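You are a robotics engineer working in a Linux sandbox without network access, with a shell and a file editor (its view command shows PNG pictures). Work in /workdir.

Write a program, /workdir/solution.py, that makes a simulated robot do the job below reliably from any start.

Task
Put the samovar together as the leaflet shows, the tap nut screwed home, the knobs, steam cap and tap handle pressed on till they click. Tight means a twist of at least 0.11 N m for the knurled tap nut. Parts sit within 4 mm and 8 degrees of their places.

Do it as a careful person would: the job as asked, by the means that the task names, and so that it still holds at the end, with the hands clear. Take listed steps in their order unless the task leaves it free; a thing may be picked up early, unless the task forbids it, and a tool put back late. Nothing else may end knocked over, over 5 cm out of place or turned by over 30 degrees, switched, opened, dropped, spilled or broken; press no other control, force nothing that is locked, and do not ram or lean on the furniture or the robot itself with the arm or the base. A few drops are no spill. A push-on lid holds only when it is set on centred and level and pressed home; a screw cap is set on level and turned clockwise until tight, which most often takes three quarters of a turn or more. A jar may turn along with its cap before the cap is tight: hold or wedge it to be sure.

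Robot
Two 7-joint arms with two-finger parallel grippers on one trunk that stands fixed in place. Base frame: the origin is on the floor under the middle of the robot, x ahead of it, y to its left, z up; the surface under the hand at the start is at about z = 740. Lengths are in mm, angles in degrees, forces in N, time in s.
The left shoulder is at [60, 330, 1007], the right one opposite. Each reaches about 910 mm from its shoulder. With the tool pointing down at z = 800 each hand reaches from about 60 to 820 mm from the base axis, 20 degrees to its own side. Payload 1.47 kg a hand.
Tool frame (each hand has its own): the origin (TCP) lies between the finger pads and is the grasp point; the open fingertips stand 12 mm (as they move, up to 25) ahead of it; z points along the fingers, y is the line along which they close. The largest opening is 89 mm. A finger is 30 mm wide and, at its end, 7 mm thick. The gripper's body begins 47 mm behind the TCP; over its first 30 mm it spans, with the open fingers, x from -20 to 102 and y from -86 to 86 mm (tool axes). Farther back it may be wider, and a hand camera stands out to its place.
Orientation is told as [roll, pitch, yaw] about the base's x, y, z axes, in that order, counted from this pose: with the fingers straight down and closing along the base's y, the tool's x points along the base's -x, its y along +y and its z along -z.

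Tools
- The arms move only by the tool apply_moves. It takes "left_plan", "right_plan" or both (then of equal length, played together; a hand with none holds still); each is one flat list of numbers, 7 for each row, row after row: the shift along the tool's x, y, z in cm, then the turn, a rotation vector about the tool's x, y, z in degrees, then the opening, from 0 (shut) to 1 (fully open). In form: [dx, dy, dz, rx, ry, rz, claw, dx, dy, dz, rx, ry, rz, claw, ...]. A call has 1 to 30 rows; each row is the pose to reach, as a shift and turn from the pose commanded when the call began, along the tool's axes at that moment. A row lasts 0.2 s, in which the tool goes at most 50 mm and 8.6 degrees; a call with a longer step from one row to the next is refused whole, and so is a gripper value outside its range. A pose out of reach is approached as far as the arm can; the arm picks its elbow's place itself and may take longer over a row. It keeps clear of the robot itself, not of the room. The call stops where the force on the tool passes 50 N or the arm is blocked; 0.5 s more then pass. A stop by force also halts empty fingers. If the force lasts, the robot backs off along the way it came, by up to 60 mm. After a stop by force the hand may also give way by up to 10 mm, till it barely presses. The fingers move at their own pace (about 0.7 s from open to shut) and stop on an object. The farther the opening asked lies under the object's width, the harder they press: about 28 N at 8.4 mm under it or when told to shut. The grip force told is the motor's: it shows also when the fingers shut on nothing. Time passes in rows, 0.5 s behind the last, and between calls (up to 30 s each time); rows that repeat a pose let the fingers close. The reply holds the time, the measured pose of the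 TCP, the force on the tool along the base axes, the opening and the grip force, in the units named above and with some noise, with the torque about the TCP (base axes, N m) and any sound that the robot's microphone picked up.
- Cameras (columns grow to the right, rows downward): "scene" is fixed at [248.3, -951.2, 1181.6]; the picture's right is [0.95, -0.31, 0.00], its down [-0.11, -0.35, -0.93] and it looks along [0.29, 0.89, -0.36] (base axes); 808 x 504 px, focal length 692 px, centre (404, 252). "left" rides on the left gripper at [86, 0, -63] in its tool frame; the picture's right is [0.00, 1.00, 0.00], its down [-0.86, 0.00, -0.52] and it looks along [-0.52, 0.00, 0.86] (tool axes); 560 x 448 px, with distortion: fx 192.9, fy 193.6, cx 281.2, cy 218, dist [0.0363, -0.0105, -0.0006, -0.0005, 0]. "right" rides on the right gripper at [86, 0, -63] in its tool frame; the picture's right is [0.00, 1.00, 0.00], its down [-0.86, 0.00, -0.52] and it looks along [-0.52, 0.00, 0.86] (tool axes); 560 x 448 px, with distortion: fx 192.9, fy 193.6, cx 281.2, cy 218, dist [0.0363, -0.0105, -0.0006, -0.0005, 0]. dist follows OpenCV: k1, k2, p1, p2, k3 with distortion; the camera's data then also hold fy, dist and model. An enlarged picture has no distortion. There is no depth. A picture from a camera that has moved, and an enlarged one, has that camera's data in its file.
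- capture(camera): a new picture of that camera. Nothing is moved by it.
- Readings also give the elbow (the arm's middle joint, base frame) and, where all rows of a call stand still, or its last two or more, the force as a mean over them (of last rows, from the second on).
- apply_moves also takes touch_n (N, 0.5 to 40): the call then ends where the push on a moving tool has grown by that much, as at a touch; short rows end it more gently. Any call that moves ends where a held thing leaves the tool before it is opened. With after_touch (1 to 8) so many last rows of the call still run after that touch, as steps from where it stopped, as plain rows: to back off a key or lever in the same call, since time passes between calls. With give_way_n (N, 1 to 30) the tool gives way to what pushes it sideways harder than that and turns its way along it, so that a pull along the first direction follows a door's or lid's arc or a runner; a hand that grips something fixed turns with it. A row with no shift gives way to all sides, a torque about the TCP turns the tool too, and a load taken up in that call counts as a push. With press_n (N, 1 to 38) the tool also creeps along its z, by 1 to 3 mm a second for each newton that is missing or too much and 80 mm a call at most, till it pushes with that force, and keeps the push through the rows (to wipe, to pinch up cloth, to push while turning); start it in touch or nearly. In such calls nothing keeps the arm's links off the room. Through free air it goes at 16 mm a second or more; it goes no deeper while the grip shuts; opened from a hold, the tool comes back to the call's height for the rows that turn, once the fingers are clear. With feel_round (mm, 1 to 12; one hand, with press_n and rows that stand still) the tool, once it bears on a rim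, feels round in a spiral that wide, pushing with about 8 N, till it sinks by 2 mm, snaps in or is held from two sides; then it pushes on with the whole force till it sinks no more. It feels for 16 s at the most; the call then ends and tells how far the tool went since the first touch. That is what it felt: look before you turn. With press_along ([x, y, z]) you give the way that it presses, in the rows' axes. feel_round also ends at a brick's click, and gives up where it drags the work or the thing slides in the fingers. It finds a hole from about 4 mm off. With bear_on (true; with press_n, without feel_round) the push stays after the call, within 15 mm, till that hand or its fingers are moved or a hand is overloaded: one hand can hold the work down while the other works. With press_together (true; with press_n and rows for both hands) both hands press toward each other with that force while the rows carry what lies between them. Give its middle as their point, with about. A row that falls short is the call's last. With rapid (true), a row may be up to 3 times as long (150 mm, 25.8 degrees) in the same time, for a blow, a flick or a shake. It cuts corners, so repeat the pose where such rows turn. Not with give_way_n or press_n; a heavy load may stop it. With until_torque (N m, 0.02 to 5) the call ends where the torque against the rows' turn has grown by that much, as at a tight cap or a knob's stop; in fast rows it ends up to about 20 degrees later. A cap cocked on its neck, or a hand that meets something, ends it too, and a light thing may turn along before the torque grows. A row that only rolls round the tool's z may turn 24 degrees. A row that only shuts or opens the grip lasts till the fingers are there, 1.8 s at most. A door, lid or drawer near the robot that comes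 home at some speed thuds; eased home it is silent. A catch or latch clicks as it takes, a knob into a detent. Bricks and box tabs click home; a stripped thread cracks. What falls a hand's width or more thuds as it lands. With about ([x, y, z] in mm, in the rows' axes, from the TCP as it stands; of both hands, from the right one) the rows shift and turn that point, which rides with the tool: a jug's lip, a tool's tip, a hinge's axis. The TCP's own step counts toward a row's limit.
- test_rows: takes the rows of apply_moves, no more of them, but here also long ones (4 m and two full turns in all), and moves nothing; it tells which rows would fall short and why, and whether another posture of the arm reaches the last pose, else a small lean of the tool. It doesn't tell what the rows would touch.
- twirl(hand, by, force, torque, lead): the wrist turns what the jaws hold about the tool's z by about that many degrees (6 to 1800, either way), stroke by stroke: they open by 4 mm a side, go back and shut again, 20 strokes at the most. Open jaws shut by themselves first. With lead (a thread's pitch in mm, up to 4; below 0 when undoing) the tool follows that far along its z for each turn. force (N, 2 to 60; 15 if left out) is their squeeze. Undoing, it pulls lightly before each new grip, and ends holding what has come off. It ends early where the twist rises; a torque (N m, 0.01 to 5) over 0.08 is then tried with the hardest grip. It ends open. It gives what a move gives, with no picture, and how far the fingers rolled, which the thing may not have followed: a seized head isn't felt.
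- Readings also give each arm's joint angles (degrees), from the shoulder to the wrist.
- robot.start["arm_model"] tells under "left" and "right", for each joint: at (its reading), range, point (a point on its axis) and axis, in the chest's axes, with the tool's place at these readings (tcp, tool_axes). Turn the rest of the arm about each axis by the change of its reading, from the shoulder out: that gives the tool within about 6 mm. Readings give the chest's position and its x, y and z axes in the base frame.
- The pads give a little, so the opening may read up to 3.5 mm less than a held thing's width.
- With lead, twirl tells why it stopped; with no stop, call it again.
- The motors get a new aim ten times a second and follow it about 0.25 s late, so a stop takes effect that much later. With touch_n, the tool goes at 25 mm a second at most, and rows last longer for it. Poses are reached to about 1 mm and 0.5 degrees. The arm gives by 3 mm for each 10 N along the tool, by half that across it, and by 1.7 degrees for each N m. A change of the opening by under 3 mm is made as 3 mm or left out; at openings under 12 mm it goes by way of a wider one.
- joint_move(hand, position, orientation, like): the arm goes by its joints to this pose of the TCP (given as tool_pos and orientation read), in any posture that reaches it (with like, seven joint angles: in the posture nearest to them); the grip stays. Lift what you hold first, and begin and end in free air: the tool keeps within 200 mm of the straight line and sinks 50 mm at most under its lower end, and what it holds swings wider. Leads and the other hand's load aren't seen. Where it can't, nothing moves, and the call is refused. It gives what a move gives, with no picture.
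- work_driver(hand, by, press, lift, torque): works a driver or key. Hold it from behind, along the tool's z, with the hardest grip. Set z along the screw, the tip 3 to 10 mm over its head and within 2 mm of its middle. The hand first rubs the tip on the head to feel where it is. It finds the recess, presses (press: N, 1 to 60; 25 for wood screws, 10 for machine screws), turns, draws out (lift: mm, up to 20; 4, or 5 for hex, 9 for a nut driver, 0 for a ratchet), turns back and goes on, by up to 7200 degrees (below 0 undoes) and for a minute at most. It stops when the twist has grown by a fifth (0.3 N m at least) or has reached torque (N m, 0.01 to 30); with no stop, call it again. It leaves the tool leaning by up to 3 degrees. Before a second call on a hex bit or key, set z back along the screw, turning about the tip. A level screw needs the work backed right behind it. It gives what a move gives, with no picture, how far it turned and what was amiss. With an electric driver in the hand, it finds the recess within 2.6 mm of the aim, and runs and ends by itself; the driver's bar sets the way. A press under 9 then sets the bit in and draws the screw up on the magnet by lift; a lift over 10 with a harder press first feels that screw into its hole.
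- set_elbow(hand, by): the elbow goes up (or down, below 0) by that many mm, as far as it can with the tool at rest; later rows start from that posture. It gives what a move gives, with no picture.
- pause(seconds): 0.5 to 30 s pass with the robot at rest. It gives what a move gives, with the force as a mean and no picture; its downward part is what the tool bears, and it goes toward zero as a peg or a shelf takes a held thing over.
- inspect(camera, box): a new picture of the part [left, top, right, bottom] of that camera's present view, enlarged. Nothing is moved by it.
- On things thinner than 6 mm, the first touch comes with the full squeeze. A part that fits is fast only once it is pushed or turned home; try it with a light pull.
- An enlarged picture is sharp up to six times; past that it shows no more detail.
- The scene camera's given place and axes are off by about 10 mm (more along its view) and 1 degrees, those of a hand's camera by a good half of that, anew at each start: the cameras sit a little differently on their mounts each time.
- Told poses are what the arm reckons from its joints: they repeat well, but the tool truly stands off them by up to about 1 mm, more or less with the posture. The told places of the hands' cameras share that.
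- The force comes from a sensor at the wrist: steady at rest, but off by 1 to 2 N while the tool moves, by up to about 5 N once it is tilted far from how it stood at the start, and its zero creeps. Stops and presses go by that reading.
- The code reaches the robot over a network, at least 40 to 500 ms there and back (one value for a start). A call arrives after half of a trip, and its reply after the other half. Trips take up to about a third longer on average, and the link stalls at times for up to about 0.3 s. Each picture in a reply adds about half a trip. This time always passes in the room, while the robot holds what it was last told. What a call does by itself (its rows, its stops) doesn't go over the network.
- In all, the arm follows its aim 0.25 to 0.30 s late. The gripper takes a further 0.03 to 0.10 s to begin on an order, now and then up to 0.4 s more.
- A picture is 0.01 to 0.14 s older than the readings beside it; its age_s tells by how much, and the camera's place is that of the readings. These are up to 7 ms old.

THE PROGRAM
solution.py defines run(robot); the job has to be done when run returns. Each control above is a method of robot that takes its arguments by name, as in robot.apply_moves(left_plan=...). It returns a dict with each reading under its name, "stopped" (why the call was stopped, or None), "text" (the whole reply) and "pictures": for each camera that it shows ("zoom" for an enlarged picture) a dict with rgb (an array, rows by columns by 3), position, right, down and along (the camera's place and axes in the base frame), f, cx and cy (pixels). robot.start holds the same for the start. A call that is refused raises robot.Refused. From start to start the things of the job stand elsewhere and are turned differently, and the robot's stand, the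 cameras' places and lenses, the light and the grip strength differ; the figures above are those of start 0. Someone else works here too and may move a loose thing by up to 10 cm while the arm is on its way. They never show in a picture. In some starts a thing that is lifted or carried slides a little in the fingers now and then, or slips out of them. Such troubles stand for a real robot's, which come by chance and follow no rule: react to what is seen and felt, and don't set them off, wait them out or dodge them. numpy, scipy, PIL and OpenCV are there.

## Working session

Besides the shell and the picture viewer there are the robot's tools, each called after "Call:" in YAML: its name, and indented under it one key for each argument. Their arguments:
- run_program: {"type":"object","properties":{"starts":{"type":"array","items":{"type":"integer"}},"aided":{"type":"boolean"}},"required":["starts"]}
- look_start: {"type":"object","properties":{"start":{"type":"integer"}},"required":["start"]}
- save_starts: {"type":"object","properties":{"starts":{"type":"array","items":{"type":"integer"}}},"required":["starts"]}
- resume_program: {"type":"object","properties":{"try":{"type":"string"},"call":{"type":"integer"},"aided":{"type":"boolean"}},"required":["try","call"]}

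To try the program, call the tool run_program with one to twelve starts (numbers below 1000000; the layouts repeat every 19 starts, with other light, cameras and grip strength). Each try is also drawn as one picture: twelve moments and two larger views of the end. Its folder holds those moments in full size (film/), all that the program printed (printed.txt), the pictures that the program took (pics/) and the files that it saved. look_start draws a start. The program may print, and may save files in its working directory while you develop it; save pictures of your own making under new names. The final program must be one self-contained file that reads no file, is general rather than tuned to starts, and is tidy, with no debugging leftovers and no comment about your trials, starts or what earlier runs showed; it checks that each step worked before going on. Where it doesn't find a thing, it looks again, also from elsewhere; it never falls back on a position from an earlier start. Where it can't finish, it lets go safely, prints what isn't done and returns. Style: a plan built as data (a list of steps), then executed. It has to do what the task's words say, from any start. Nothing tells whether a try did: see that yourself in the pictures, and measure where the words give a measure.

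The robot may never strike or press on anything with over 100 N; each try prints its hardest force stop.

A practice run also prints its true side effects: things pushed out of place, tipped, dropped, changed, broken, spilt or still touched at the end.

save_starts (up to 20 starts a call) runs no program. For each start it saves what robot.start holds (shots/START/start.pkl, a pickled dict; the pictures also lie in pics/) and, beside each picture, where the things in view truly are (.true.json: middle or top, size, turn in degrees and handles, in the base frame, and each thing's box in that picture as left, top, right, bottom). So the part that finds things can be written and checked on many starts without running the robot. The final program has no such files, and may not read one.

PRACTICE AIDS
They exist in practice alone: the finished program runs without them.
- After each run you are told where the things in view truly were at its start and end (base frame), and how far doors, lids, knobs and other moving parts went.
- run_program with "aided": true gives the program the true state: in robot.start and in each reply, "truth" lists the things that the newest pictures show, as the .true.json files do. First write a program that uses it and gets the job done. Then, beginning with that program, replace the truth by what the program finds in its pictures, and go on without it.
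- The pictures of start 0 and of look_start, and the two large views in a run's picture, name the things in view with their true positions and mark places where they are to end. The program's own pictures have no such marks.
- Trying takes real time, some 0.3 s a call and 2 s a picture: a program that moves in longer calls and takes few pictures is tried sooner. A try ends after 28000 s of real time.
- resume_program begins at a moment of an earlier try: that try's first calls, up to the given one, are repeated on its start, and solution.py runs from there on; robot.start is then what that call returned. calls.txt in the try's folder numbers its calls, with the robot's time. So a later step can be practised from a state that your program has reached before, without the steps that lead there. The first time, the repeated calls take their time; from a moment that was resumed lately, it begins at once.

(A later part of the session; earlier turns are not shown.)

Call:
run_program:
  starts: [224,228,232,236,237,238,239,240,241,242,243,244]

```text
start 224: the program ran to its end; ended at 1360 s after 723 calls; force stops 0; side effects: none; picture: runs/034_start224/film.png
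truly, at the start (base frame, mm): samovar body middle [410.0, -2.0, 815.0], turned -89.0 degrees; copper drip bowl middle [442.0, -230.0, 757.0], turned -90.0 degrees; tap cone middle [432.0, -399.0, 767.0], turned 97.0 degrees; wooden handle grip middle [241.0, -193.0, 749.0], turned -30.0 degrees; wooden handle grip middle [315.0, -235.0, 754.0], turned -90.0 degrees; copper fire tube middle [537.0, 252.0, 814.0], turned 64.0 degrees; charcoal basket middle [505.0, -185.0, 782.0], turned -90.0 degrees; samovar lid middle [359.0, 426.0, 759.0], turned 55.0 degrees; samovar crown middle [329.0, 252.0, 765.0], turned 68.0 degrees; china teapot middle [507.0, 388.0, 779.0], turned -93.0 degrees; tea strainer middle [505.0, -270.0, 766.0], turned -90.0 degrees; china teapot lid middle [505.0, -360.0, 759.0], turned -90.0 degrees; knurled tap nut middle [310.0, -349.0, 750.0], turned -5.0 degrees; tap handle middle [445.0, -325.0, 751.0], turned 156.0 degrees; black lid knob middle [374.0, -198.0, 755.0], turned -64.0 degrees; black lid knob middle [306.0, -275.0, 755.0], turned 162.0 degrees
truly, at the end (base frame, mm): samovar body middle [410.0, -1.0, 815.0], turned -90.0 degrees; copper drip bowl middle [321.0, -2.0, 759.0], turned 77.0 degrees; tap cone middle [345.0, -2.0, 829.0], turned 158.0 degrees; wooden handle grip middle [464.0, 104.0, 870.0], turned 90.0 degrees; wooden handle grip middle [466.0, -105.0, 870.0], turned -89.0 degrees; copper fire tube middle [464.0, -1.0, 862.0], turned 38.0 degrees; charcoal basket middle [464.0, -1.0, 908.0], turned -84.0 degrees; samovar lid middle [464.0, -1.0, 899.0], turned -89.0 degrees; samovar crown middle [465.0, -2.0, 941.0], turned 42.0 degrees; china teapot middle [464.0, -2.0, 987.0], turned -89.0 degrees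; tea strainer middle [465.0, -2.0, 1008.0], turned -58.0 degrees; china teapot lid middle [466.0, -3.0, 1039.0], turned -42.0 degrees; knurled tap nut middle [345.0, -2.0, 826.0], turned 16.0 degrees; tap handle middle [345.0, -2.0, 863.0], turned -90.0 degrees; black lid knob middle [463.0, 51.0, 908.0], turned -55.0 degrees; black lid knob middle [465.0, -53.0, 908.0], turned 166.0 degrees
Trouble: the right hand was stopped in row 16 (right hand): the held thing left the tool; the commanded pose is now the measured one
Trouble: the tap handle slipped out of the fingers
Trouble: the steam cap slipped out of the fingers
The samovar is put together.

start 228: the program ran to its end; ended at 1117 s after 521 calls; force stops 0; side effects: none; picture: runs/034_start228/film.png
truly, at the start (base frame, mm): samovar body middle [562.0, 38.0, 815.0], turned 178.0 degrees; copper drip bowl middle [542.0, -230.0, 757.0], turned -90.0 degrees; tap cone middle [509.0, -292.0, 767.0], turned 15.0 degrees; wooden handle grip middle [401.0, -180.0, 755.0], turned -120.0 degrees; wooden handle grip middle [415.0, -235.0, 754.0], turned -90.0 degrees; copper fire tube middle [557.0, 254.0, 814.0], turned -29.0 degrees; charcoal basket middle [635.0, -355.0, 782.0], turned 36.0 degrees; samovar lid middle [447.0, 395.0, 759.0], turned -91.0 degrees; samovar crown middle [406.0, 245.0, 765.0], turned -117.0 degrees; china teapot middle [623.0, 400.0, 779.0], turned 7.0 degrees; tea strainer middle [629.0, -274.0, 766.0], turned -177.0 degrees; china teapot lid middle [395.0, -329.0, 759.0], turned 94.0 degrees; knurled tap nut middle [477.0, -230.0, 750.0], turned -115.0 degrees; tap handle middle [483.0, -336.0, 751.0], turned 119.0 degrees; black lid knob middle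 [336.0, -327.0, 751.0], turned 75.0 degrees; black lid knob middle [427.0, -397.0, 755.0], turned 29.0 degrees
truly, at the end (base frame, mm): samovar body middle [562.0, 39.0, 815.0], turned 178.0 degrees; copper drip bowl middle [566.0, 128.0, 759.0], turned -48.0 degrees; tap cone middle [564.0, 103.0, 829.0], turned 54.0 degrees; wooden handle grip middle [665.0, -19.0, 870.0], turned 179.0 degrees; wooden handle grip middle [457.0, -12.0, 870.0], turned -1.0 degrees; copper fire tube middle [561.0, -15.0, 862.0], turned -49.0 degrees; charcoal basket middle [562.0, -15.0, 908.0], turned 65.0 degrees; samovar lid middle [561.0, -15.0, 899.0], turned -180.0 degrees; samovar crown middle [562.0, -15.0, 941.0], turned -149.0 degrees; china teapot middle [561.0, -14.0, 987.0], turned 178.0 degrees; tea strainer middle [562.0, -15.0, 1008.0], turned -153.0 degrees; china teapot lid middle [563.0, -15.0, 1039.0], turned 123.0 degrees; knurled tap nut middle [564.0, 103.0, 826.0], turned -80.0 degrees; tap handle middle [564.0, 103.0, 863.0], turned 178.0 degrees; black lid knob middle [613.0, -15.0, 908.0], turned 95.0 degrees; black lid knob middle [509.0, -15.0, 908.0], turned 98.0 degrees
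The samovar is put together.

start 232: the program ran to its end; ended at 1597 s after 775 calls; force stops 0; side effects: none; picture: runs/034_start232/film.png
truly, at the start (base frame, mm): samovar body middle [397.0, -98.0, 815.0], turned -91.0 degrees; copper drip bowl middle [435.0, -341.0, 757.0], turned 92.0 degrees; tap cone middle [429.0, -485.0, 767.0], turned -2.0 degrees; wooden handle grip middle [284.0, -403.0, 753.0], turned 6.0 degrees; wooden handle grip middle [284.0, -315.0, 753.0], turned 134.0 degrees; copper fire tube middle [462.0, 136.0, 814.0], turned -22.0 degrees; charcoal basket middle [505.0, -285.0, 782.0], turned -90.0 degrees; samovar lid middle [369.0, 291.0, 759.0], turned -94.0 degrees; samovar crown middle [359.0, 156.0, 765.0], turned -94.0 degrees; china teapot middle [515.0, 270.0, 779.0], turned -94.0 degrees; tea strainer middle [525.0, -361.0, 766.0], turned -25.0 degrees; china teapot lid middle [505.0, -460.0, 759.0], turned -90.0 degrees; knurled tap nut middle [317.0, -496.0, 750.0], turned -33.0 degrees; tap handle middle [333.0, -420.0, 751.0], turned 114.0 degrees; black lid knob middle [380.0, -280.0, 755.0], turned -90.0 degrees; black lid knob middle [372.0, -347.0, 755.0], turned -17.0 degrees
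truly, at the end (base frame, mm): samovar body middle [397.0, -97.0, 815.0], turned -91.0 degrees; copper drip bowl middle [307.0, -95.0, 759.0], turned -150.0 degrees; tap cone middle [332.0, -96.0, 829.0], turned 59.0 degrees; wooden handle grip middle [448.0, -202.0, 870.0], turned 90.0 degrees; wooden handle grip middle [452.0, 6.0, 870.0], turned 89.0 degrees; copper fire tube middle [450.0, -98.0, 862.0], turned -48.0 degrees; charcoal basket middle [450.0, -99.0, 908.0], turned -71.0 degrees; samovar lid middle [449.0, -98.0, 899.0], turned -90.0 degrees; samovar crown middle [451.0, -98.0, 941.0], turned -124.0 degrees; china teapot middle [449.0, -99.0, 987.0], turned -92.0 degrees; tea strainer middle [449.0, -98.0, 1008.0], turned 3.0 degrees; china teapot lid middle [449.0, -97.0, 1039.0], turned -45.0 degrees; knurled tap nut middle [332.0, -96.0, 826.0], turned 42.0 degrees; tap handle middle [332.0, -96.0, 863.0], turned -87.0 degrees; black lid knob middle [449.0, -150.0, 908.0], turned -81.0 degrees; black lid knob middle [449.0, -46.0, 908.0], turned 82.0 degrees
Trouble: the fingers missed the tap handle, or took more than that
Trouble: no hand can take the tap handle to its place
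Trouble: the place of the steam cap is not to be seen
Trouble: the place of the steam cap is not to be seen
The samovar is put together.

start 236: the program ran to its end; ended at 2958 s after 1256 calls; force stops 0; side effects: none; picture: runs/034_start236/film.png
truly, at the start (base frame, mm): samovar body middle [523.0, -5.0, 815.0], turned 93.0 degrees; copper drip bowl middle [592.0, -280.0, 757.0], turned -90.0 degrees; tap cone middle [542.0, -454.0, 767.0], turned 75.0 degrees; wooden handle grip middle [465.0, -230.0, 754.0], turned -90.0 degrees; wooden handle grip middle [464.0, -314.0, 753.0], turned 36.0 degrees; copper fire tube middle [612.0, 195.0, 814.0], turned -123.0 degrees; charcoal basket middle [655.0, -235.0, 782.0], turned -90.0 degrees; samovar lid middle [497.0, 335.0, 759.0], turned -93.0 degrees; samovar crown middle [468.0, 184.0, 765.0], turned -55.0 degrees; china teapot middle [643.0, 316.0, 779.0], turned -93.0 degrees; tea strainer middle [451.0, -403.0, 766.0], turned -74.0 degrees; china teapot lid middle [655.0, -410.0, 759.0], turned -90.0 degrees; knurled tap nut middle [580.0, -341.0, 750.0], turned -3.0 degrees; tap handle middle [583.0, -446.0, 751.0], turned -89.0 degrees; black lid knob middle [399.0, -317.0, 751.0], turned -79.0 degrees; black lid knob middle [535.0, -322.0, 755.0], turned -133.0 degrees
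truly, at the end (base frame, mm): samovar body middle [523.0, -4.0, 815.0], turned 93.0 degrees; copper drip bowl middle [612.0, 3.0, 760.0], turned -105.0 degrees; tap cone middle [587.0, 0.0, 829.0], turned 131.0 degrees; wooden handle grip middle [463.0, -214.0, 754.0], turned -90.0 degrees; wooden handle grip middle [459.0, -297.0, 753.0], turned 37.0 degrees; copper fire tube middle [612.0, 195.0, 814.0], turned -123.0 degrees; charcoal basket middle [653.0, -216.0, 782.0], turned -89.0 degrees; samovar lid middle [497.0, 335.0, 759.0], turned -93.0 degrees; samovar crown middle [468.0, 184.0, 765.0], turned -55.0 degrees; china teapot middle [643.0, 316.0, 779.0], turned -93.0 degrees; tea strainer middle [450.0, -384.0, 766.0], turned -74.0 degrees; china teapot lid middle [654.0, -391.0, 759.0], turned -90.0 degrees; knurled tap nut middle [587.0, 0.0, 826.0], turned 35.0 degrees; tap handle middle [602.0, -430.0, 752.0], turned -42.0 degrees; black lid knob middle [399.0, -317.0, 751.0], turned -79.0 degrees; black lid knob middle [534.0, -304.0, 755.0], turned -133.0 degrees
Trouble: the fingers missed the tap handle, or took more than that
Trouble: the tap handle is not to be seen
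Trouble: the tap handle is not to be seen
Trouble: the tap handle is not to be seen
Trouble: the tap handle is not to be seen
Trouble: the tap handle is not to be seen
Trouble: the tap handle is not to be seen
Trouble: the tap handle is not to be seen
Trouble: the tap handle is not to be seen
Trouble: the tap handle is not to be seen
Trouble: the tap handle is not to be seen
Trouble: the tap handle is not to be seen
Given up: the tap handle is not to be seen.  Not done: tap handle, grip, grip, fire tube, basket, lid, steam cap, knob, knob, crown, teapot, strainer, teapot lid.

start 237: the program ran to its end; ended at 1007 s after 488 calls; force stops 0; side effects: none; picture: runs/034_start237/film.png
truly, at the start (base frame, mm): samovar body middle [447.0, 79.0, 815.0], turned -168.0 degrees; copper drip bowl middle [492.0, -180.0, 757.0], turned -90.0 degrees; tap cone middle [441.0, -223.0, 767.0], turned -172.0 degrees; wooden handle grip middle [365.0, -130.0, 754.0], turned -90.0 degrees; wooden handle grip middle [482.0, -325.0, 753.0], turned 160.0 degrees; copper fire tube middle [349.0, 285.0, 814.0], turned 150.0 degrees; charcoal basket middle [585.0, -136.0, 782.0], turned 152.0 degrees; samovar lid middle [398.0, 440.0, 759.0], turned -90.0 degrees; samovar crown middle [457.0, 298.0, 765.0], turned 75.0 degrees; china teapot middle [568.0, 477.0, 779.0], turned 155.0 degrees; tea strainer middle [574.0, -231.0, 766.0], turned -33.0 degrees; china teapot lid middle [580.0, -332.0, 759.0], turned -139.0 degrees; knurled tap nut middle [486.0, -260.0, 750.0], turned -128.0 degrees; tap handle middle [366.0, -350.0, 751.0], turned -94.0 degrees; black lid knob middle [430.0, -130.0, 755.0], turned -90.0 degrees; black lid knob middle [412.0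, -285.0, 755.0], turned 44.0 degrees
truly, at the end (base frame, mm): samovar body middle [446.0, 80.0, 815.0], turned -167.0 degrees; copper drip bowl middle [427.0, 168.0, 759.0], turned -64.0 degrees; tap cone middle [432.0, 143.0, 829.0], turned -166.0 degrees; wooden handle grip middle [559.0, 51.0, 870.0], turned 13.0 degrees; wooden handle grip middle [357.0, 6.0, 870.0], turned -167.0 degrees; copper fire tube middle [458.0, 28.0, 862.0], turned 121.0 degrees; charcoal basket middle [458.0, 28.0, 908.0], turned 179.0 degrees; samovar lid middle [458.0, 27.0, 899.0], turned -168.0 degrees; samovar crown middle [458.0, 27.0, 941.0], turned 44.0 degrees; china teapot middle [457.0, 26.0, 987.0], turned -167.0 degrees; tea strainer middle [457.0, 27.0, 1008.0], turned -5.0 degrees; china teapot lid middle [457.0, 27.0, 1039.0], turned -102.0 degrees; knurled tap nut middle [432.0, 143.0, 826.0], turned -84.0 degrees; tap handle middle [432.0, 143.0, 863.0], turned 13.0 degrees; black lid knob middle [509.0, 38.0, 908.0], turned -24.0 degrees; black lid knob middle [407.0, 17.0, 908.0], turned 82.0 degrees
The samovar is put together.

start 238: the program ran to its end; ended at 1033 s after 524 calls; force stops 0; side effects: none; picture: runs/034_start238/film.png
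truly, at the start (base frame, mm): samovar body middle [572.0, 53.0, 815.0], turned -90.0 degrees; copper drip bowl middle [492.0, -230.0, 757.0], turned -90.0 degrees; tap cone middle [397.0, -287.0, 767.0], turned 3.0 degrees; wooden handle grip middle [350.0, -211.0, 753.0], turned 150.0 degrees; wooden handle grip middle [355.0, -341.0, 753.0], turned -64.0 degrees; copper fire tube middle [510.0, 249.0, 814.0], turned -19.0 degrees; charcoal basket middle [555.0, -185.0, 782.0], turned -90.0 degrees; samovar lid middle [416.0, 427.0, 759.0], turned 85.0 degrees; samovar crown middle [350.0, 280.0, 765.0], turned -74.0 degrees; china teapot middle [550.0, 388.0, 779.0], turned -94.0 degrees; tea strainer middle [555.0, -270.0, 766.0], turned -90.0 degrees; china teapot lid middle [555.0, -360.0, 759.0], turned -90.0 degrees; knurled tap nut middle [345.0, -395.0, 750.0], turned -65.0 degrees; tap handle middle [428.0, -319.0, 751.0], turned -73.0 degrees; black lid knob middle [430.0, -180.0, 755.0], turned -90.0 degrees; black lid knob middle [474.0, -326.0, 755.0], turned -148.0 degrees
truly, at the end (base frame, mm): samovar body middle [572.0, 53.0, 815.0], turned -90.0 degrees; copper drip bowl middle [482.0, 53.0, 759.0], turned 73.0 degrees; tap cone middle [507.0, 52.0, 829.0], turned 30.0 degrees; wooden handle grip middle [626.0, 157.0, 870.0], turned 91.0 degrees; wooden handle grip middle [627.0, -50.0, 870.0], turned -89.0 degrees; copper fire tube middle [626.0, 53.0, 862.0], turned -34.0 degrees; charcoal basket middle [626.0, 53.0, 908.0], turned -67.0 degrees; samovar lid middle [626.0, 52.0, 899.0], turned -90.0 degrees; samovar crown middle [627.0, 53.0, 941.0], turned -88.0 degrees; china teapot middle [626.0, 52.0, 987.0], turned -88.0 degrees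; tea strainer middle [626.0, 54.0, 1008.0], turned -73.0 degrees; china teapot lid middle [626.0, 54.0, 1039.0], turned -45.0 degrees; knurled tap nut middle [507.0, 52.0, 826.0], turned -14.0 degrees; tap handle middle [507.0, 52.0, 863.0], turned 91.0 degrees; black lid knob middle [626.0, 104.0, 908.0], turned -63.0 degrees; black lid knob middle [626.0, 0.0, 908.0], turned -119.0 degrees
The samovar is put together.

start 239: the program ran to its end; ended at 1054 s after 515 calls; force stops 0; side effects: none; picture: runs/034_start239/film.png
truly, at the start (base frame, mm): samovar body middle [610.0, -19.0, 815.0], turned 174.0 degrees; copper drip bowl middle [592.0, -280.0, 757.0], turned -90.0 degrees; tap cone middle [471.0, -454.0, 767.0], turned 119.0 degrees; wooden handle grip middle [465.0, -230.0, 754.0], turned -90.0 degrees; wooden handle grip middle [465.0, -285.0, 754.0], turned -90.0 degrees; copper fire tube middle [610.0, 196.0, 814.0], turned -59.0 degrees; charcoal basket middle [657.0, -257.0, 782.0], turned 72.0 degrees; samovar lid middle [498.0, 340.0, 759.0], turned -90.0 degrees; samovar crown middle [449.0, 183.0, 765.0], turned 3.0 degrees; china teapot middle [665.0, 340.0, 779.0], turned -32.0 degrees; tea strainer middle [655.0, -320.0, 766.0], turned -90.0 degrees; china teapot lid middle [655.0, -410.0, 759.0], turned -90.0 degrees; knurled tap nut middle [461.0, -324.0, 750.0], turned 47.0 degrees; tap handle middle [536.0, -337.0, 751.0], turned 139.0 degrees; black lid knob middle [387.0, -328.0, 751.0], turned 141.0 degrees; black lid knob middle [579.0, -356.0, 755.0], turned 12.0 degrees
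truly, at the end (base frame, mm): samovar body middle [610.0, -18.0, 815.0], turned 174.0 degrees; copper drip bowl middle [618.0, 71.0, 759.0], turned -36.0 degrees; tap cone middle [616.0, 45.0, 829.0], turned 167.0 degrees; wooden handle grip middle [707.0, -81.0, 870.0], turned -5.0 degrees; wooden handle grip middle [501.0, -60.0, 870.0], turned -6.0 degrees; copper fire tube middle [604.0, -72.0, 862.0], turned -89.0 degrees; charcoal basket middle [604.0, -73.0, 908.0], turned 82.0 degrees; samovar lid middle [604.0, -72.0, 899.0], turned 174.0 degrees; samovar crown middle [604.0, -71.0, 941.0], turned -30.0 degrees; china teapot middle [604.0, -72.0, 987.0], turned 174.0 degrees; tea strainer middle [604.0, -71.0, 1008.0], turned -63.0 degrees; china teapot lid middle [603.0, -71.0, 1039.0], turned -55.0 degrees; knurled tap nut middle [616.0, 46.0, 826.0], turned 74.0 degrees; tap handle middle [616.0, 45.0, 863.0], turned 175.0 degrees; black lid knob middle [552.0, -67.0, 908.0], turned 150.0 degrees; black lid knob middle [655.0, -77.0, 908.0], turned 49.0 degrees
The samovar is put together.

start 240: the program ran to its end; ended at 1515 s after 899 calls; force stops 0; side effects: none; picture: runs/034_start240/film.png
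truly, at the start (base frame, mm): samovar body middle [529.0, -14.0, 815.0], turned -82.0 degrees; copper drip bowl middle [542.0, -280.0, 757.0], turned -90.0 degrees; tap cone middle [449.0, -357.0, 767.0], turned 52.0 degrees; wooden handle grip middle [389.0, -226.0, 753.0], turned -3.0 degrees; wooden handle grip middle [449.0, -275.0, 754.0], turned 100.0 degrees; copper fire tube middle [562.0, 202.0, 814.0], turned 113.0 degrees; charcoal basket middle [605.0, -235.0, 782.0], turned -90.0 degrees; samovar lid middle [467.0, 336.0, 759.0], turned -88.0 degrees; samovar crown middle [473.0, 201.0, 765.0], turned -88.0 degrees; china teapot middle [627.0, 362.0, 779.0], turned 4.0 degrees; tea strainer middle [605.0, -320.0, 766.0], turned -90.0 degrees; china teapot lid middle [611.0, -428.0, 759.0], turned -2.0 degrees; knurled tap nut middle [392.0, -431.0, 750.0], turned 103.0 degrees; tap handle middle [449.0, -400.0, 751.0], turned -2.0 degrees; black lid knob middle [336.0, -313.0, 751.0], turned -167.0 degrees; black lid knob middle [538.0, -409.0, 755.0], turned -60.0 degrees
truly, at the end (base frame, mm): samovar body middle [530.0, -16.0, 815.0], turned -82.0 degrees; copper drip bowl middle [443.0, -29.0, 760.0], turned 84.0 degrees; tap cone middle [466.0, -25.0, 829.0], turned 88.0 degrees; wooden handle grip middle [570.0, 96.0, 870.0], turned -81.0 degrees; wooden handle grip middle [601.0, -110.0, 870.0], turned 98.0 degrees; copper fire tube middle [584.0, -8.0, 862.0], turned 91.0 degrees; charcoal basket middle [585.0, -8.0, 908.0], turned -70.0 degrees; samovar lid middle [583.0, -8.0, 899.0], turned -82.0 degrees; samovar crown middle [473.0, 201.0, 765.0], turned -88.0 degrees; china teapot middle [627.0, 362.0, 779.0], turned 4.0 degrees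; tea strainer middle [605.0, -320.0, 766.0], turned -90.0 degrees; china teapot lid middle [611.0, -428.0, 759.0], turned -2.0 degrees; knurled tap nut middle [467.0, -25.0, 826.0], turned 171.0 degrees; tap handle middle [466.0, -25.0, 863.0], turned 99.0 degrees; black lid knob middle [336.0, -313.0, 751.0], turned -167.0 degrees; black lid knob middle [538.0, -409.0, 755.0], turned -60.0 degrees
Trouble: the fire tube slipped out of the fingers
Trouble: the steam cap slipped out of the fingers
Trouble: the steam cap does not go into its place
Trouble: the steam cap has not clicked
Trouble: the steam cap has not clicked
Trouble: the steam cap has not clicked
Trouble: the steam cap has not clicked
Trouble: the steam cap has not clicked
Trouble: the steam cap has not clicked
Trouble: the steam cap has not clicked
Trouble: the steam cap has not clicked
Trouble: the steam cap has not clicked
Trouble: the steam cap has not clicked
Trouble: the steam cap has not clicked
Trouble: the steam cap has not clicked
Given up: the steam cap has not clicked.  Not done: steam cap, knob, knob, crown, teapot, strainer, teapot lid.

start 241: the program ran to its end; ended at 1010 s after 501 calls; force stops 0; side effects: none; picture: runs/034_start241/film.png
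truly, at the start (base frame, mm): samovar body middle [462.0, 75.0, 815.0], turned 82.0 degrees; copper drip bowl middle [488.0, -175.0, 757.0], turned -90.0 degrees; tap cone middle [482.0, -283.0, 767.0], turned 9.0 degrees; wooden handle grip middle [321.0, -273.0, 753.0], turned -6.0 degrees; wooden handle grip middle [393.0, -282.0, 753.0], turned 5.0 degrees; copper fire tube middle [565.0, 308.0, 814.0], turned -175.0 degrees; charcoal basket middle [569.0, -141.0, 782.0], turned 146.0 degrees; samovar lid middle [399.0, 417.0, 759.0], turned -87.0 degrees; samovar crown middle [365.0, 282.0, 765.0], turned 168.0 degrees; china teapot middle [576.0, 396.0, 779.0], turned 3.0 degrees; tea strainer middle [551.0, -215.0, 766.0], turned -90.0 degrees; china teapot lid middle [552.0, -305.0, 759.0], turned -90.0 degrees; knurled tap nut middle [348.0, -342.0, 750.0], turned -123.0 degrees; tap handle middle [343.0, -200.0, 751.0], turned 40.0 degrees; black lid knob middle [320.0, -123.0, 755.0], turned 72.0 degrees; black lid knob middle [466.0, -319.0, 755.0], turned 15.0 degrees
truly, at the end (base frame, mm): samovar body middle [463.0, 75.0, 815.0], turned 82.0 degrees; copper drip bowl middle [552.0, 63.0, 759.0], turned -66.0 degrees; tap cone middle [526.0, 66.0, 829.0], turned 48.0 degrees; wooden handle grip middle [426.0, 185.0, 870.0], turned 82.0 degrees; wooden handle grip middle [395.0, -21.0, 870.0], turned 82.0 degrees; copper fire tube middle [410.0, 82.0, 862.0], turned 156.0 degrees; charcoal basket middle [411.0, 82.0, 908.0], turned 178.0 degrees; samovar lid middle [409.0, 82.0, 899.0], turned 79.0 degrees; samovar crown middle [410.0, 82.0, 941.0], turned 161.0 degrees; china teapot middle [411.0, 82.0, 987.0], turned 82.0 degrees; tea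 strainer middle [411.0, 82.0, 1008.0], turned -48.0 degrees; china teapot lid middle [411.0, 82.0, 1039.0], turned -39.0 degrees; knurled tap nut middle [527.0, 66.0, 826.0], turned -75.0 degrees; tap handle middle [526.0, 66.0, 863.0], turned 82.0 degrees; black lid knob middle [399.0, 31.0, 908.0], turned 133.0 degrees; black lid knob middle [419.0, 133.0, 908.0], turned 32.0 degrees
The samovar is put together.

start 242: the program ran to its end; ended at 1461 s after 667 calls; force stops 0; side effects: none; picture: runs/034_start242/film.png
truly, at the start (base frame, mm): samovar body middle [665.0, 65.0, 815.0], turned -91.0 degrees; copper drip bowl middle [642.0, -230.0, 757.0], turned -90.0 degrees; tap cone middle [574.0, -235.0, 767.0], turned 107.0 degrees; wooden handle grip middle [439.0, -357.0, 749.0], turned 10.0 degrees; wooden handle grip middle [515.0, -235.0, 754.0], turned -90.0 degrees; copper fire tube middle [694.0, 258.0, 814.0], turned -95.0 degrees; charcoal basket middle [738.0, -183.0, 782.0], turned 163.0 degrees; samovar lid middle [555.0, 428.0, 759.0], turned 174.0 degrees; samovar crown middle [584.0, 263.0, 765.0], turned -84.0 degrees; china teapot middle [692.0, 431.0, 779.0], turned 82.0 degrees; tea strainer middle [705.0, -270.0, 766.0], turned -90.0 degrees; china teapot lid middle [691.0, -389.0, 759.0], turned 22.0 degrees; knurled tap nut middle [570.0, -280.0, 750.0], turned 170.0 degrees; tap handle middle [651.0, -322.0, 751.0], turned -101.0 degrees; black lid knob middle [484.0, -322.0, 755.0], turned 94.0 degrees; black lid knob middle [616.0, -331.0, 755.0], turned -165.0 degrees
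truly, at the end (base frame, mm): samovar body middle [665.0, 66.0, 815.0], turned -92.0 degrees; copper drip bowl middle [576.0, 68.0, 759.0], turned -61.0 degrees; tap cone middle [600.0, 68.0, 829.0], turned 142.0 degrees; wooden handle grip middle [717.0, -39.0, 870.0], turned 88.0 degrees; wooden handle grip middle [723.0, 169.0, 870.0], turned -91.0 degrees; copper fire tube middle [718.0, 64.0, 862.0], turned -120.0 degrees; charcoal basket middle [717.0, 64.0, 908.0], turned -162.0 degrees; samovar lid middle [719.0, 64.0, 899.0], turned -90.0 degrees; samovar crown middle [718.0, 64.0, 941.0], turned -101.0 degrees; china teapot middle [718.0, 64.0, 987.0], turned -91.0 degrees; tea strainer middle [718.0, 64.0, 1008.0], turned -66.0 degrees; china teapot lid middle [719.0, 64.0, 1039.0], turned 63.0 degrees; knurled tap nut middle [601.0, 67.0, 826.0], turned -174.0 degrees; tap handle middle [600.0, 68.0, 863.0], turned -92.0 degrees; black lid knob middle [719.0, 12.0, 908.0], turned -35.0 degrees; black lid knob middle [719.0, 116.0, 908.0], turned -161.0 degrees
The samovar is put together.

start 243: the program ran to its end; ended at 1222 s after 536 calls; force stops 0; side effects: none; picture: runs/034_start243/film.png
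truly, at the start (base frame, mm): samovar body middle [410.0, -2.0, 815.0], turned -89.0 degrees; copper drip bowl middle [442.0, -230.0, 757.0], turned -90.0 degrees; tap cone middle [432.0, -399.0, 767.0], turned 97.0 degrees; wooden handle grip middle [241.0, -193.0, 749.0], turned -30.0 degrees; wooden handle grip middle [315.0, -235.0, 754.0], turned -90.0 degrees; copper fire tube middle [537.0, 252.0, 814.0], turned 64.0 degrees; charcoal basket middle [505.0, -185.0, 782.0], turned -90.0 degrees; samovar lid middle [359.0, 426.0, 759.0], turned 55.0 degrees; samovar crown middle [329.0, 252.0, 765.0], turned 68.0 degrees; china teapot middle [507.0, 388.0, 779.0], turned -93.0 degrees; tea strainer middle [505.0, -270.0, 766.0], turned -90.0 degrees; china teapot lid middle [505.0, -360.0, 759.0], turned -90.0 degrees; knurled tap nut middle [310.0, -349.0, 750.0], turned -5.0 degrees; tap handle middle [445.0, -325.0, 751.0], turned 156.0 degrees; black lid knob middle [374.0, -198.0, 755.0], turned -64.0 degrees; black lid knob middle [306.0, -275.0, 755.0], turned 162.0 degrees
truly, at the end (base frame, mm): samovar body middle [410.0, -2.0, 815.0], turned -89.0 degrees; copper drip bowl middle [321.0, -3.0, 759.0], turned 72.0 degrees; tap cone middle [345.0, -3.0, 829.0], turned 161.0 degrees; wooden handle grip middle [463.0, 103.0, 870.0], turned 91.0 degrees; wooden handle grip middle [466.0, -106.0, 870.0], turned -89.0 degrees; copper fire tube middle [464.0, 0.0, 862.0], turned 31.0 degrees; charcoal basket middle [464.0, 0.0, 908.0], turned -85.0 degrees; samovar lid middle [464.0, 0.0, 899.0], turned -90.0 degrees; samovar crown middle [464.0, -1.0, 941.0], turned 38.0 degrees; china teapot middle [463.0, -1.0, 987.0], turned -90.0 degrees;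 tea strainer middle [463.0, -1.0, 1008.0], turned -62.0 degrees; china teapot lid middle [464.0, -1.0, 1039.0], turned -44.0 degrees; knurled tap nut middle [345.0, -2.0, 826.0], turned 14.0 degrees; tap handle middle [345.0, -3.0, 863.0], turned -91.0 degrees; black lid knob middle [465.0, 52.0, 908.0], turned -17.0 degrees; black lid knob middle [464.0, -52.0, 908.0], turned 157.0 degrees
The samovar is put together.

start 244: the program ran to its end; ended at 1125 s after 523 calls; force stops 0; side effects: none; picture: runs/034_start244/film.png
truly, at the start (base frame, mm): samovar body middle [457.0, 80.0, 815.0], turned 96.0 degrees; copper drip bowl middle [473.0, -172.0, 757.0], turned 132.0 degrees; tap cone middle [407.0, -208.0, 767.0], turned 80.0 degrees; wooden handle grip middle [342.0, -104.0, 753.0], turned 115.0 degrees; wooden handle grip middle [337.0, -222.0, 753.0], turned -102.0 degrees; copper fire tube middle [491.0, 300.0, 814.0], turned -20.0 degrees; charcoal basket middle [585.0, -116.0, 782.0], turned -61.0 degrees; samovar lid middle [400.0, 443.0, 759.0], turned -89.0 degrees; samovar crown middle [403.0, 308.0, 765.0], turned -89.0 degrees; china teapot middle [547.0, 437.0, 779.0], turned -89.0 degrees; tea strainer middle [555.0, -220.0, 766.0], turned -90.0 degrees; china teapot lid middle [561.0, -298.0, 759.0], turned 96.0 degrees; knurled tap nut middle [492.0, -253.0, 750.0], turned -144.0 degrees; tap handle middle [445.0, -335.0, 751.0], turned -106.0 degrees; black lid knob middle [289.0, -308.0, 751.0], turned -148.0 degrees; black lid knob middle [350.0, -306.0, 755.0], turned -30.0 degrees
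truly, at the end (base frame, mm): samovar body middle [457.0, 81.0, 815.0], turned 96.0 degrees; copper drip bowl middle [546.0, 91.0, 759.0], turned 156.0 degrees; tap cone middle [521.0, 88.0, 829.0], turned 112.0 degrees; wooden handle grip middle [417.0, -29.0, 870.0], turned 97.0 degrees; wooden handle grip middle [395.0, 178.0, 870.0], turned -84.0 degrees; copper fire tube middle [404.0, 76.0, 862.0], turned -54.0 degrees; charcoal basket middle [404.0, 76.0, 908.0], turned -35.0 degrees; samovar lid middle [404.0, 75.0, 899.0], turned 96.0 degrees; samovar crown middle [403.0, 76.0, 941.0], turned -125.0 degrees; china teapot middle [402.0, 76.0, 987.0], turned 96.0 degrees; tea strainer middle [403.0, 77.0, 1008.0], turned -53.0 degrees; china teapot lid middle [403.0, 77.0, 1039.0], turned 148.0 degrees; knurled tap nut middle [521.0, 88.0, 826.0], turned -122.0 degrees; tap handle middle [521.0, 88.0, 863.0], turned -84.0 degrees; black lid knob middle [399.0, 127.0, 908.0], turned -66.0 degrees; black lid knob middle [410.0, 24.0, 908.0], turned 52.0 degrees
The samovar is put together.
```

```bash
cd /workdir; grep -n '!\|== state' runs/034_start236/log.txt | cut -c1-170 | head -24; echo; grep -n '!\|== state' runs/034_start240/log.txt | cut -c1-170 | head -40
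```

```text
38:[62 150s r560] == state drip bowl
62:[80 216s r619] == state tap cone
85:[98 255s r660] == state tap nut
161:[170 455s r1010] == state tap handle
185:[186 510s r1090] !! trouble in place the fingers missed the tap handle, or took more than that
290:[300 756s r1454] !! trouble in place the tap handle is not to be seen
381:[398 978s r1688] !! trouble in place the tap handle is not to be seen
472:[496 1200s r1906] !! trouble in place the tap handle is not to be seen
568:[599 1435s r2143] !! trouble in place the tap handle is not to be seen
655:[693 1649s r2361] !! trouble in place the tap handle is not to be seen
745:[790 1874s r2593] !! trouble in place the tap handle is not to be seen
836:[888 2102s r2836] !! trouble in place the tap handle is not to be seen
894:[967 2283s r3058] !! trouble in place the tap handle is not to be seen
985:[1065 2511s r3325] !! trouble in place the tap handle is not to be seen
1074:[1161 2733s r3577] !! trouble in place the tap handle is not to be seen
1161:[1255 2948s r3834] !! trouble in place the tap handle is not to be seen
1163:[1256 2958s r3840] == state end

39:[63 124s r568] == state drip bowl
64:[82 189s r626] == state tap cone
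86:[99 217s r656] == state tap nut
163:[172 392s r946] == state tap handle
224:[223 479s r1076] == state grip
245:[239 502s r1112] == state grip
267:[256 528s r1151] == state fire tube
279:[266 546s r1170] !! trouble in place the fire tube slipped out of the fingers
312:[314 608s r1256] == state basket
334:[331 643s r1328] == state lid
366:[367 703s r1446] == state steam cap
378:[377 730s r1476] !! trouble in place the steam cap slipped out of the fingers
405:[420 786s r1550] !  slid steam cap [ -2.27  -0.02   2.47  -0.01 -14.37  -0.03]
469:[475 878s r1691] !! trouble in place the steam cap does not go into its place
552:[553 1007s r1829] !  slid steam cap [-1.29 -0.03  1.76  0.02 -9.28 -0.01]
624:[620 1111s r2005] !! trouble in click the steam cap has not clicked
645:[646 1146s r2084] !! trouble in click the steam cap has not clicked
666:[672 1184s r2149] !! trouble in click the steam cap has not clicked
686:[697 1219s r2217] !! trouble in click the steam cap has not clicked
707:[723 1257s r2289] !! trouble in click the steam cap has not clicked
726:[747 1292s r2345] !! trouble in click the steam cap has not clicked
746:[772 1328s r2402] !! trouble in click the steam cap has not clicked
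765:[796 1363s r2460] !! trouble in click the steam cap has not clicked
785:[821 1399s r2532] !! trouble in click the steam cap has not clicked
805:[846 1435s r2596] !! trouble in click the steam cap has not clicked
825:[871 1471s r2664] !! trouble in click the steam cap has not clicked
846:[897 1509s r2731] !! trouble in click the steam cap has not clicked
849:[899 1515s r2736] == state end
```

```bash
cd /workdir && ./lg 034_start236 170 225 'see readings' | cut -c1-200 | head -70
```

```text
[170] r 4 [588.1,0.7,891.3] [-0.1,-0.1,-139.1] F [0.0,0.3,0.1] w 37.2 0.2 j7 8.6 
[170] == state tap handle
[171] r 2 [587.7,-0.0,939.3] [-0.1,-0.1,-139.1] F [0.1,0.3,-0.4] w 37.2 0.0 j7 7.0 
[172] r 21 [590.1,-496.4,838.1] [0.1,10.2,-82.7] F [-0.4,0.3,-0.2] w 88.8 0.1 j7 -97.1 
[173] r 3 t8.0 [588.5,-496.6,834.7] [-0.3,9.9,-82.8] F [0.3,0.2,0.0] w 88.8 0.2 j7 -96.7 
[175] r 16 [537.4,-437.2,833.9] [0.0,10.3,167.1] F [-0.3,0.2,0.1] w 88.8 0.1 j7 12.7 
[177] r 16 [609.2,-409.0,834.4] [0.1,9.8,57.1] F [-0.1,0.3,0.1] w 88.8 0.0 j7 130.8 
[178] search tap handle [0.3] [595.77 -453.28 743.4] lean 0 
[178] search tap handle [0.49 0.3 0.29] [604.84 -452.01 755.65] lean 103 
[178] plan tap handle right cost 6.5 tilt -10>-10 open 52 to [591.45 -349.94 755.88]
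[179] r 19 [564.3,-449.0,830.7] [0.1,-10.2,-175.2] F [0.5,0.5,-0.1] w 51.6 0.1 j7 0.7 
[180] r 3 t8.0 [564.4,-448.9,802.3] [0.1,-10.2,-175.2] F [0.2,-0.1,0.3] w 51.6 0.0 j7 2.6 
[181] see pick tap handle 0.71 [-0.68 -0.46 -0.38 -0.12 0.9 -1.04] at [603.87 -445.71 755.5] lean 102.1 err 
[182] r 3 t8.0 [563.6,-447.2,772.5] [-0.2,-10.6,-176.2] F [0.3,0.3,-0.1] w 51.6 0.0 j7 4.5 
[183] r 1 [564.1,-447.3,773.0] [0.0,-10.4,-177.0] F [1.2,0.6,1.9] Tz -0.19 w 4.4 26.4 j7 5.3 
[185] r 3 [564.0,-447.3,773.0] [0.0,-10.4,-177.1] F [2.6,0.0,2.2] Tz -0.2 w 4.4 26.1 j7 5.3 
[186] r 1 [563.3,-446.3,771.9] [0.0,-10.6,-176.4] F [0.1,0.5,0.2] w 51.2 0.1 j7 4.9 
[186] !! trouble in place the fingers missed the tap handle,or took more than that
[187] r 5 t6.0 [563.7,-446.1,792.4] [0.1,-10.5,-176.4] F [0.3,0.0,-0.4] w 51.2 0.2 j7 3.9 
[188] r 2 [562.7,-446.8,838.6] [0.0,-10.6,-176.4] F [0.1,0.2,-0.2] w 51.2 0.0 j7 2.0 
[189] r 22 [487.9,-17.8,1062.9] [-0.2,9.8,-31.8] F [0.2,0.2,-0.1] w 88.8 0.1 j7 -92.4 
[194] r 16 [453.2,-18.7,1063.7] [-0.1,10.1,-141.9] F [0.1,0.2,-0.1] w 88.8 0.0 j7 9.9 
[198] see see_samovar body 0.68 [0.16 0.04 -0. 0. 0. 0.24] at [469.84 -6.69 740.] lean 0.0 err 
[199] r 23 [599.4,-423.0,937.8] [0.0,9.8,57.7] F [0.2,0.3,0.1] w 88.8 0.1 j7 93.2 
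[204] r 12 [330.2,-484.0,1077.9] [0.0,0.0,36.3] F [-0.1,0.5,0.1] w 88.8 0.0 j7 86.4 
[205] r 5 [330.4,-483.6,1117.1] [0.0,0.0,36.4] F [0.3,-0.2,-0.2] w 88.8 0.0 j7 86.9 
[206] r 3 [330.4,-483.5,1117.0] [0.0,0.0,36.4] F [0.3,0.0,0.1] w 88.8 0.1 j7 86.9 
[207] r 3 [330.4,-483.5,1117.0] [0.0,0.0,36.4] F [0.3,-0.2,0.0] w 88.8 0.1 j7 86.9 
[208] r 3 [330.4,-483.5,1117.0] [0.0,0.0,36.4] F [0.1,-0.1,-0.1] w 88.8 0.1 j7 86.9 
[209] r 0 {'hand': 'right','position': '.','like': '.','orientation': '.'} [350.3,-460.3,1116.7] [0.2,0.1,156.0] F [0.2,0.4,-0.1] w 88.8 0.0 j7 5.3 
[210] r 8 [515.6,-430.6,938.7] [-0.2,10.0,167.1] F [0.0,0.0,0.1] w 88.8 0.1 j7 1.1 
[215] r 16 [585.8,-476.1,939.3] [0.0,10.0,-82.6] F [0.1,0.5,-0.2] w 88.8 0.0 j7 -121.4 
[219] search basket [0.71 0.09 0.08 0.03] [653.14 -217.47 743.82] lean 0 
[219] search strainer [0.85 0.28 0.14 0.13] [450.65 -384.2 744.63] lean 0 
[219] search grip [0.73 0.73 0.19 0.19] [432.46 -213.76 752.58] lean 89 
[219] search grip [0.75 0.75 0.25 0.25] [477.42 -322.36 753.01] lean 90 
[219] search teapot lid [0.88 0.2 0.15 0.14] [654.08 -391.53 744.83] lean 0 
[219] search knob [0.78 0.67 0.5 0.45] [534.01 -304.69 744.11] lean 0 
[219] search knob [0.7 0.5 0.46 0.29] [599.21 -434.07 742.19] lean 0 
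[219] search steam cap [0.89 0.25 0.19 0.15] [659.7 -326.37 744.4] lean 0 
[219] search tap handle [0.21 0. 0. 0.] [465.44 -303.03 755.75] lean 103 
[219] search tap handle [0.3 0.23 0.19 0.16] [659.01 -327.61 740.85] lean 0 
[220] r 7 [565.9,-339.8,1017.3] [0.1,10.0,-69.1] F [0.1,-0.1,0.3] w 88.8 0.0 j7 -118.2 
[225] r 16 [544.5,-323.8,1017.7] [0.3,9.9,-179.4] F [0.1,0.2,0.1] w 88.8 0.0 j7 0.1 
```

```bash
cd /workdir && ls runs/034_start236/o1[78]* ; cat m.py; cat dev/dv.py
```

```text
runs/034_start236/o178_22_readings_taphandle.jpg
runs/034_start236/o178_22_readings_taphandle.pk
runs/034_start236/o178_23_readings_taphandle.jpg
runs/034_start236/o178_23_readings_taphandle.pk
runs/034_start236/o178_24_readings_taphandle.jpg
runs/034_start236/o178_24_readings_taphandle.pk
runs/034_start236/o178_25_readings_taphandle.jpg
runs/034_start236/o178_25_readings_taphandle.pk
runs/034_start236/o178_26_readings_taphandle.jpg
runs/034_start236/o178_26_readings_taphandle.pk
runs/034_start236/o178_27_readings_taphandle.jpg
runs/034_start236/o178_27_readings_taphandle.pk
runs/034_start236/o178_28_readings_taphandle.jpg
runs/034_start236/o178_28_readings_taphandle.pk
runs/034_start236/o178_29_readings_taphandle.jpg
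runs/034_start236/o178_29_readings_taphandle.pk
runs/034_start236/o181_30_pick_taphandle.jpg
runs/034_start236/o181_30_pick_taphandle.pk
import sys
from PIL import Image
# m.py out cols width files...
out,cols,w=sys.argv[1],int(sys.argv[2]),int(sys.argv[3]); fs=sys.argv[4:]
ims=[Image.open(f).convert('RGB') for f in fs]
ims=[i.resize((w,int(i.height*w/i.width)),Image.LANCZOS) for i in ims]
h=max(i.height for i in ims); rows=(len(ims)+cols-1)//cols
W=Image.new('RGB',(cols*w,rows*h))
for k,i in enumerate(ims): W.paste(i,(k%cols*w,k//cols*h))
W.save(out,quality=92)
import pickle,glob,sys,time,json
for _f in sorted(glob.glob('/workdir/src/*.py')): exec(compile(open(_f).read(),_f,'exec'))
np.set_printoptions(suppress=True,precision=2,linewidth=200)
_a=np.arctan2(.5171,.8559)
NOM=pose([86.2,0,-63.4],np.array([[0,1,0],[-np.cos(_a),0,-np.sin(_a)],[-np.sin(_a),0,np.cos(_a)]]).T)
def draw(view,things,S=1,gamma=.7):
    im=(255*(view.rgb/255.)**gamma).astype('u1'); im=cv2.resize(im,None,fx=S,fy=S,interpolation=cv2.INTER_CUBIC)
    for t in things:
        P,n,o=view.edges_of(t,things)
        for q,oo in zip((view.pixels(P)+.5)*S-.5,o): cv2.circle(im,(int(q[0]*16),int(q[1]*16)),14,(0,255,0) if oo else (255,0,255),-1,cv2.LINE_AA,4)
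    return im
def sheet(ims,cols,out='/workdir/v/a.jpg',w=None):
    if w: ims=[cv2.resize(i,(w,int(i.shape[0]*w/i.shape[1])),interpolation=cv2.INTER_AREA) for i in ims]
    H=max(i.shape[0] for i in ims); W=max(i.shape[1] for i in ims)
    A=np.zeros((H*((len(ims)+cols-1)//cols),W*cols,3),'u1')
    for k,i in enumerate(ims): A[k//cols*H:k//cols*H+i.shape[0],k%cols*W:k%cols*W+i.shape[1]]=i
    cv2.imwrite(out,A[...,::-1],[1,90])
NAMES={'copper drip bowl':'bowl','tap cone':'cone','wooden handle grip':'grip','copper fire tube':'tube','charcoal basket':'basket','samovar lid':'lid','samovar crown':'crown','china teapot':'teapot','tea strainer':'strainer','china teapot lid':'potlid','knurled tap nut':'nut','tap handle':'handle','black lid knob':'knob','samovar body':'body'}
TN={'copper drip bowl':'drip bowl','tap cone':'tap cone','wooden handle grip':'grip','copper fire tube':'fire tube','charcoal basket':'basket','samovar lid':'lid','samovar crown':'crown','china teapot':'teapot','tea strainer':'strainer','china teapot lid':'teapot lid','knurled tap nut':'tap nut','tap handle':'tap handle','black lid knob':'knob','samovar body':'body'}
def mkview(d):
    v=View.__new__(View); vars(v).update(d); v.mount=Mount(**{'balance':np.ones(3),**d['mount']})
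    if 'png' in d: v.rgb=cv2.imdecode(d['png'],1); v.size=np.array(v.rgb.shape[1::-1]); v.wobble=np.zeros(6)
    v.burnt=cv2.blur(v.rgb,(3,3)).min(2)>BURNT; v.tones=cv2.GaussianBlur(5*(v.rgb+np.float32(10))**0.7,(0,0),0.9); v._edge_distances=v._colours=None; return v
def loadsv(s):
    D=pickle.load(open(f'/tmp/sv{s}.pkl','rb')); D['views']=[[mkview(v) for v in vs] for vs in D['views']]
    D['things']=[Thing(n,SHAPES[n],f) for n,f in D['things'] if f is not None]; return D
def loadpk(f):
    d=pickle.load(open(f,'rb')); v=mkview(d); return v,Thing(d['name'],SHAPES[d['name']],d['after']),[Thing(n,SHAPES.get(n,FITTINGS),f) for n,f in d['others']],d
def crop(v,c,half,things=(),W=200):
    S=3; im=draw(v,things,S); p=v.pixels(np.array(c,float))*S; h=half*v.scale(np.array(c,float))*S
    return cv2.warpAffine(im,np.array([[W/2/h,0,W/2-p[0]*W/2/h],[0,W/2/h,W/2-p[1]*W/2/h]]),(W,W))
def loadstate(d,call=None):
    class R: Refused=ValueError
    d='/workdir/runs/'+d; R.start=pickle.load(open(d+'/rec.pkl','rb'))[0]; A=Assembly(R); b=A.bench
    call=call or min(int(f.split('state')[-1][:-4]) for f in glob.glob(d+'/state*.pkl')); S=pickle.load(open(f'{d}/state{call}.pkl','rb'))
    for t,s in zip(b.things+[b.fittings],S['things']): t.frame,t.seated,t.astray=s
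    vars(b).update(S['bench']); b.parked={h for h in b.hands if h.side in S['parked']}
    for h,x in zip(b.hands,S['hands']): vars(h.mount).update(x['mount']); h.opening=x['opening']; h.reply=x['reply']
    return A
def topview(b,x0=150,x1=950,y0=-560,y1=560,S=1):
    im=np.full((int((x1-x0)*S),int((y1-y0)*S),3),255,'u1'); P=b.cloud(); P=P[np.argsort(P[:,2])]
    C=cv2.applyColorMap(np.clip(np.sqrt(np.maximum(P[:,2]-740,0))*16,0,255).astype('u1')[:,None],cv2.COLORMAP_TURBO)[:,0,::-1]
    for p,c in zip(P,C): cv2.circle(im,(int((y1-p[1])*S),int((x1-p[0])*S)),1,c.tolist(),-1)
    return im
def zooms(d):
    "call number -> picture loader"
    d='/workdir/runs/'+d; rec=pickle.load(open(d+'/rec.pkl','rb'))[1]
    fs=sorted(glob.glob(d+'/pics/*_zoom.json'),key=lambda f:int(f.split('/')[-1].split('_')[0])); ins=[r for r in rec if r[1]=='inspect']
    return {r[0]:(f,r[2]['camera'],r[3].get('truth')) for r,f in zip(ins,fs)}
def zpic(z):
    p=json.load(open(z[0])); p['rgb']=cv2.imread(z[0][:-4]+'png')[...,::-1]; return p
def bodyviews(d):
    A=loadstate(d); b=A.bench; Z=zooms(d); c0=min(int(f.split('state')[-1][:-4]) for f in glob.glob('/workdir/runs/'+d+'/state*.pkl'))
    import re
    c=[int(re.match(r'\[(\d+)',l)[1]) for l in open('/workdir/runs/'+d+'/log.txt') if 'search body' in l][0]
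    cs=[k for k in Z if k<=c][-8:]; h=b.hands[Z[cs[0]][1]=='right']
    tr=[q for k in cs for q in Z[k][2] or [] if q['name']=='samovar body']
    return A,[View(stitched([zpic(Z[k]) for k in cs[i:i+4]]),h.mount,88.8) for i in (0,4)],tr[0] if tr else None
def viewsat(d,call,n,whole=False):
    "bench state before that call, and the last n views up to it"
    cs=sorted(int(f.split('state')[-1][:-4]) for f in glob.glob('/workdir/runs/'+d+'/state*.pkl')); A=loadstate(d,max(c for c in cs if c<=call))
    Z=zooms(d); ks=[k for k in Z if k<=call][-n*(4 if whole else 1):]; h=A.bench.hands[Z[ks[0]][1]=='right']
    P=[stitched([zpic(Z[k]) for k in ks[i:i+4]]) for i in range(0,len(ks),4)] if whole else [zpic(Z[k]) for k in ks]
    return A,[View(p,h.mount,88.8) for p in P],Z[ks[-1]][2]
```

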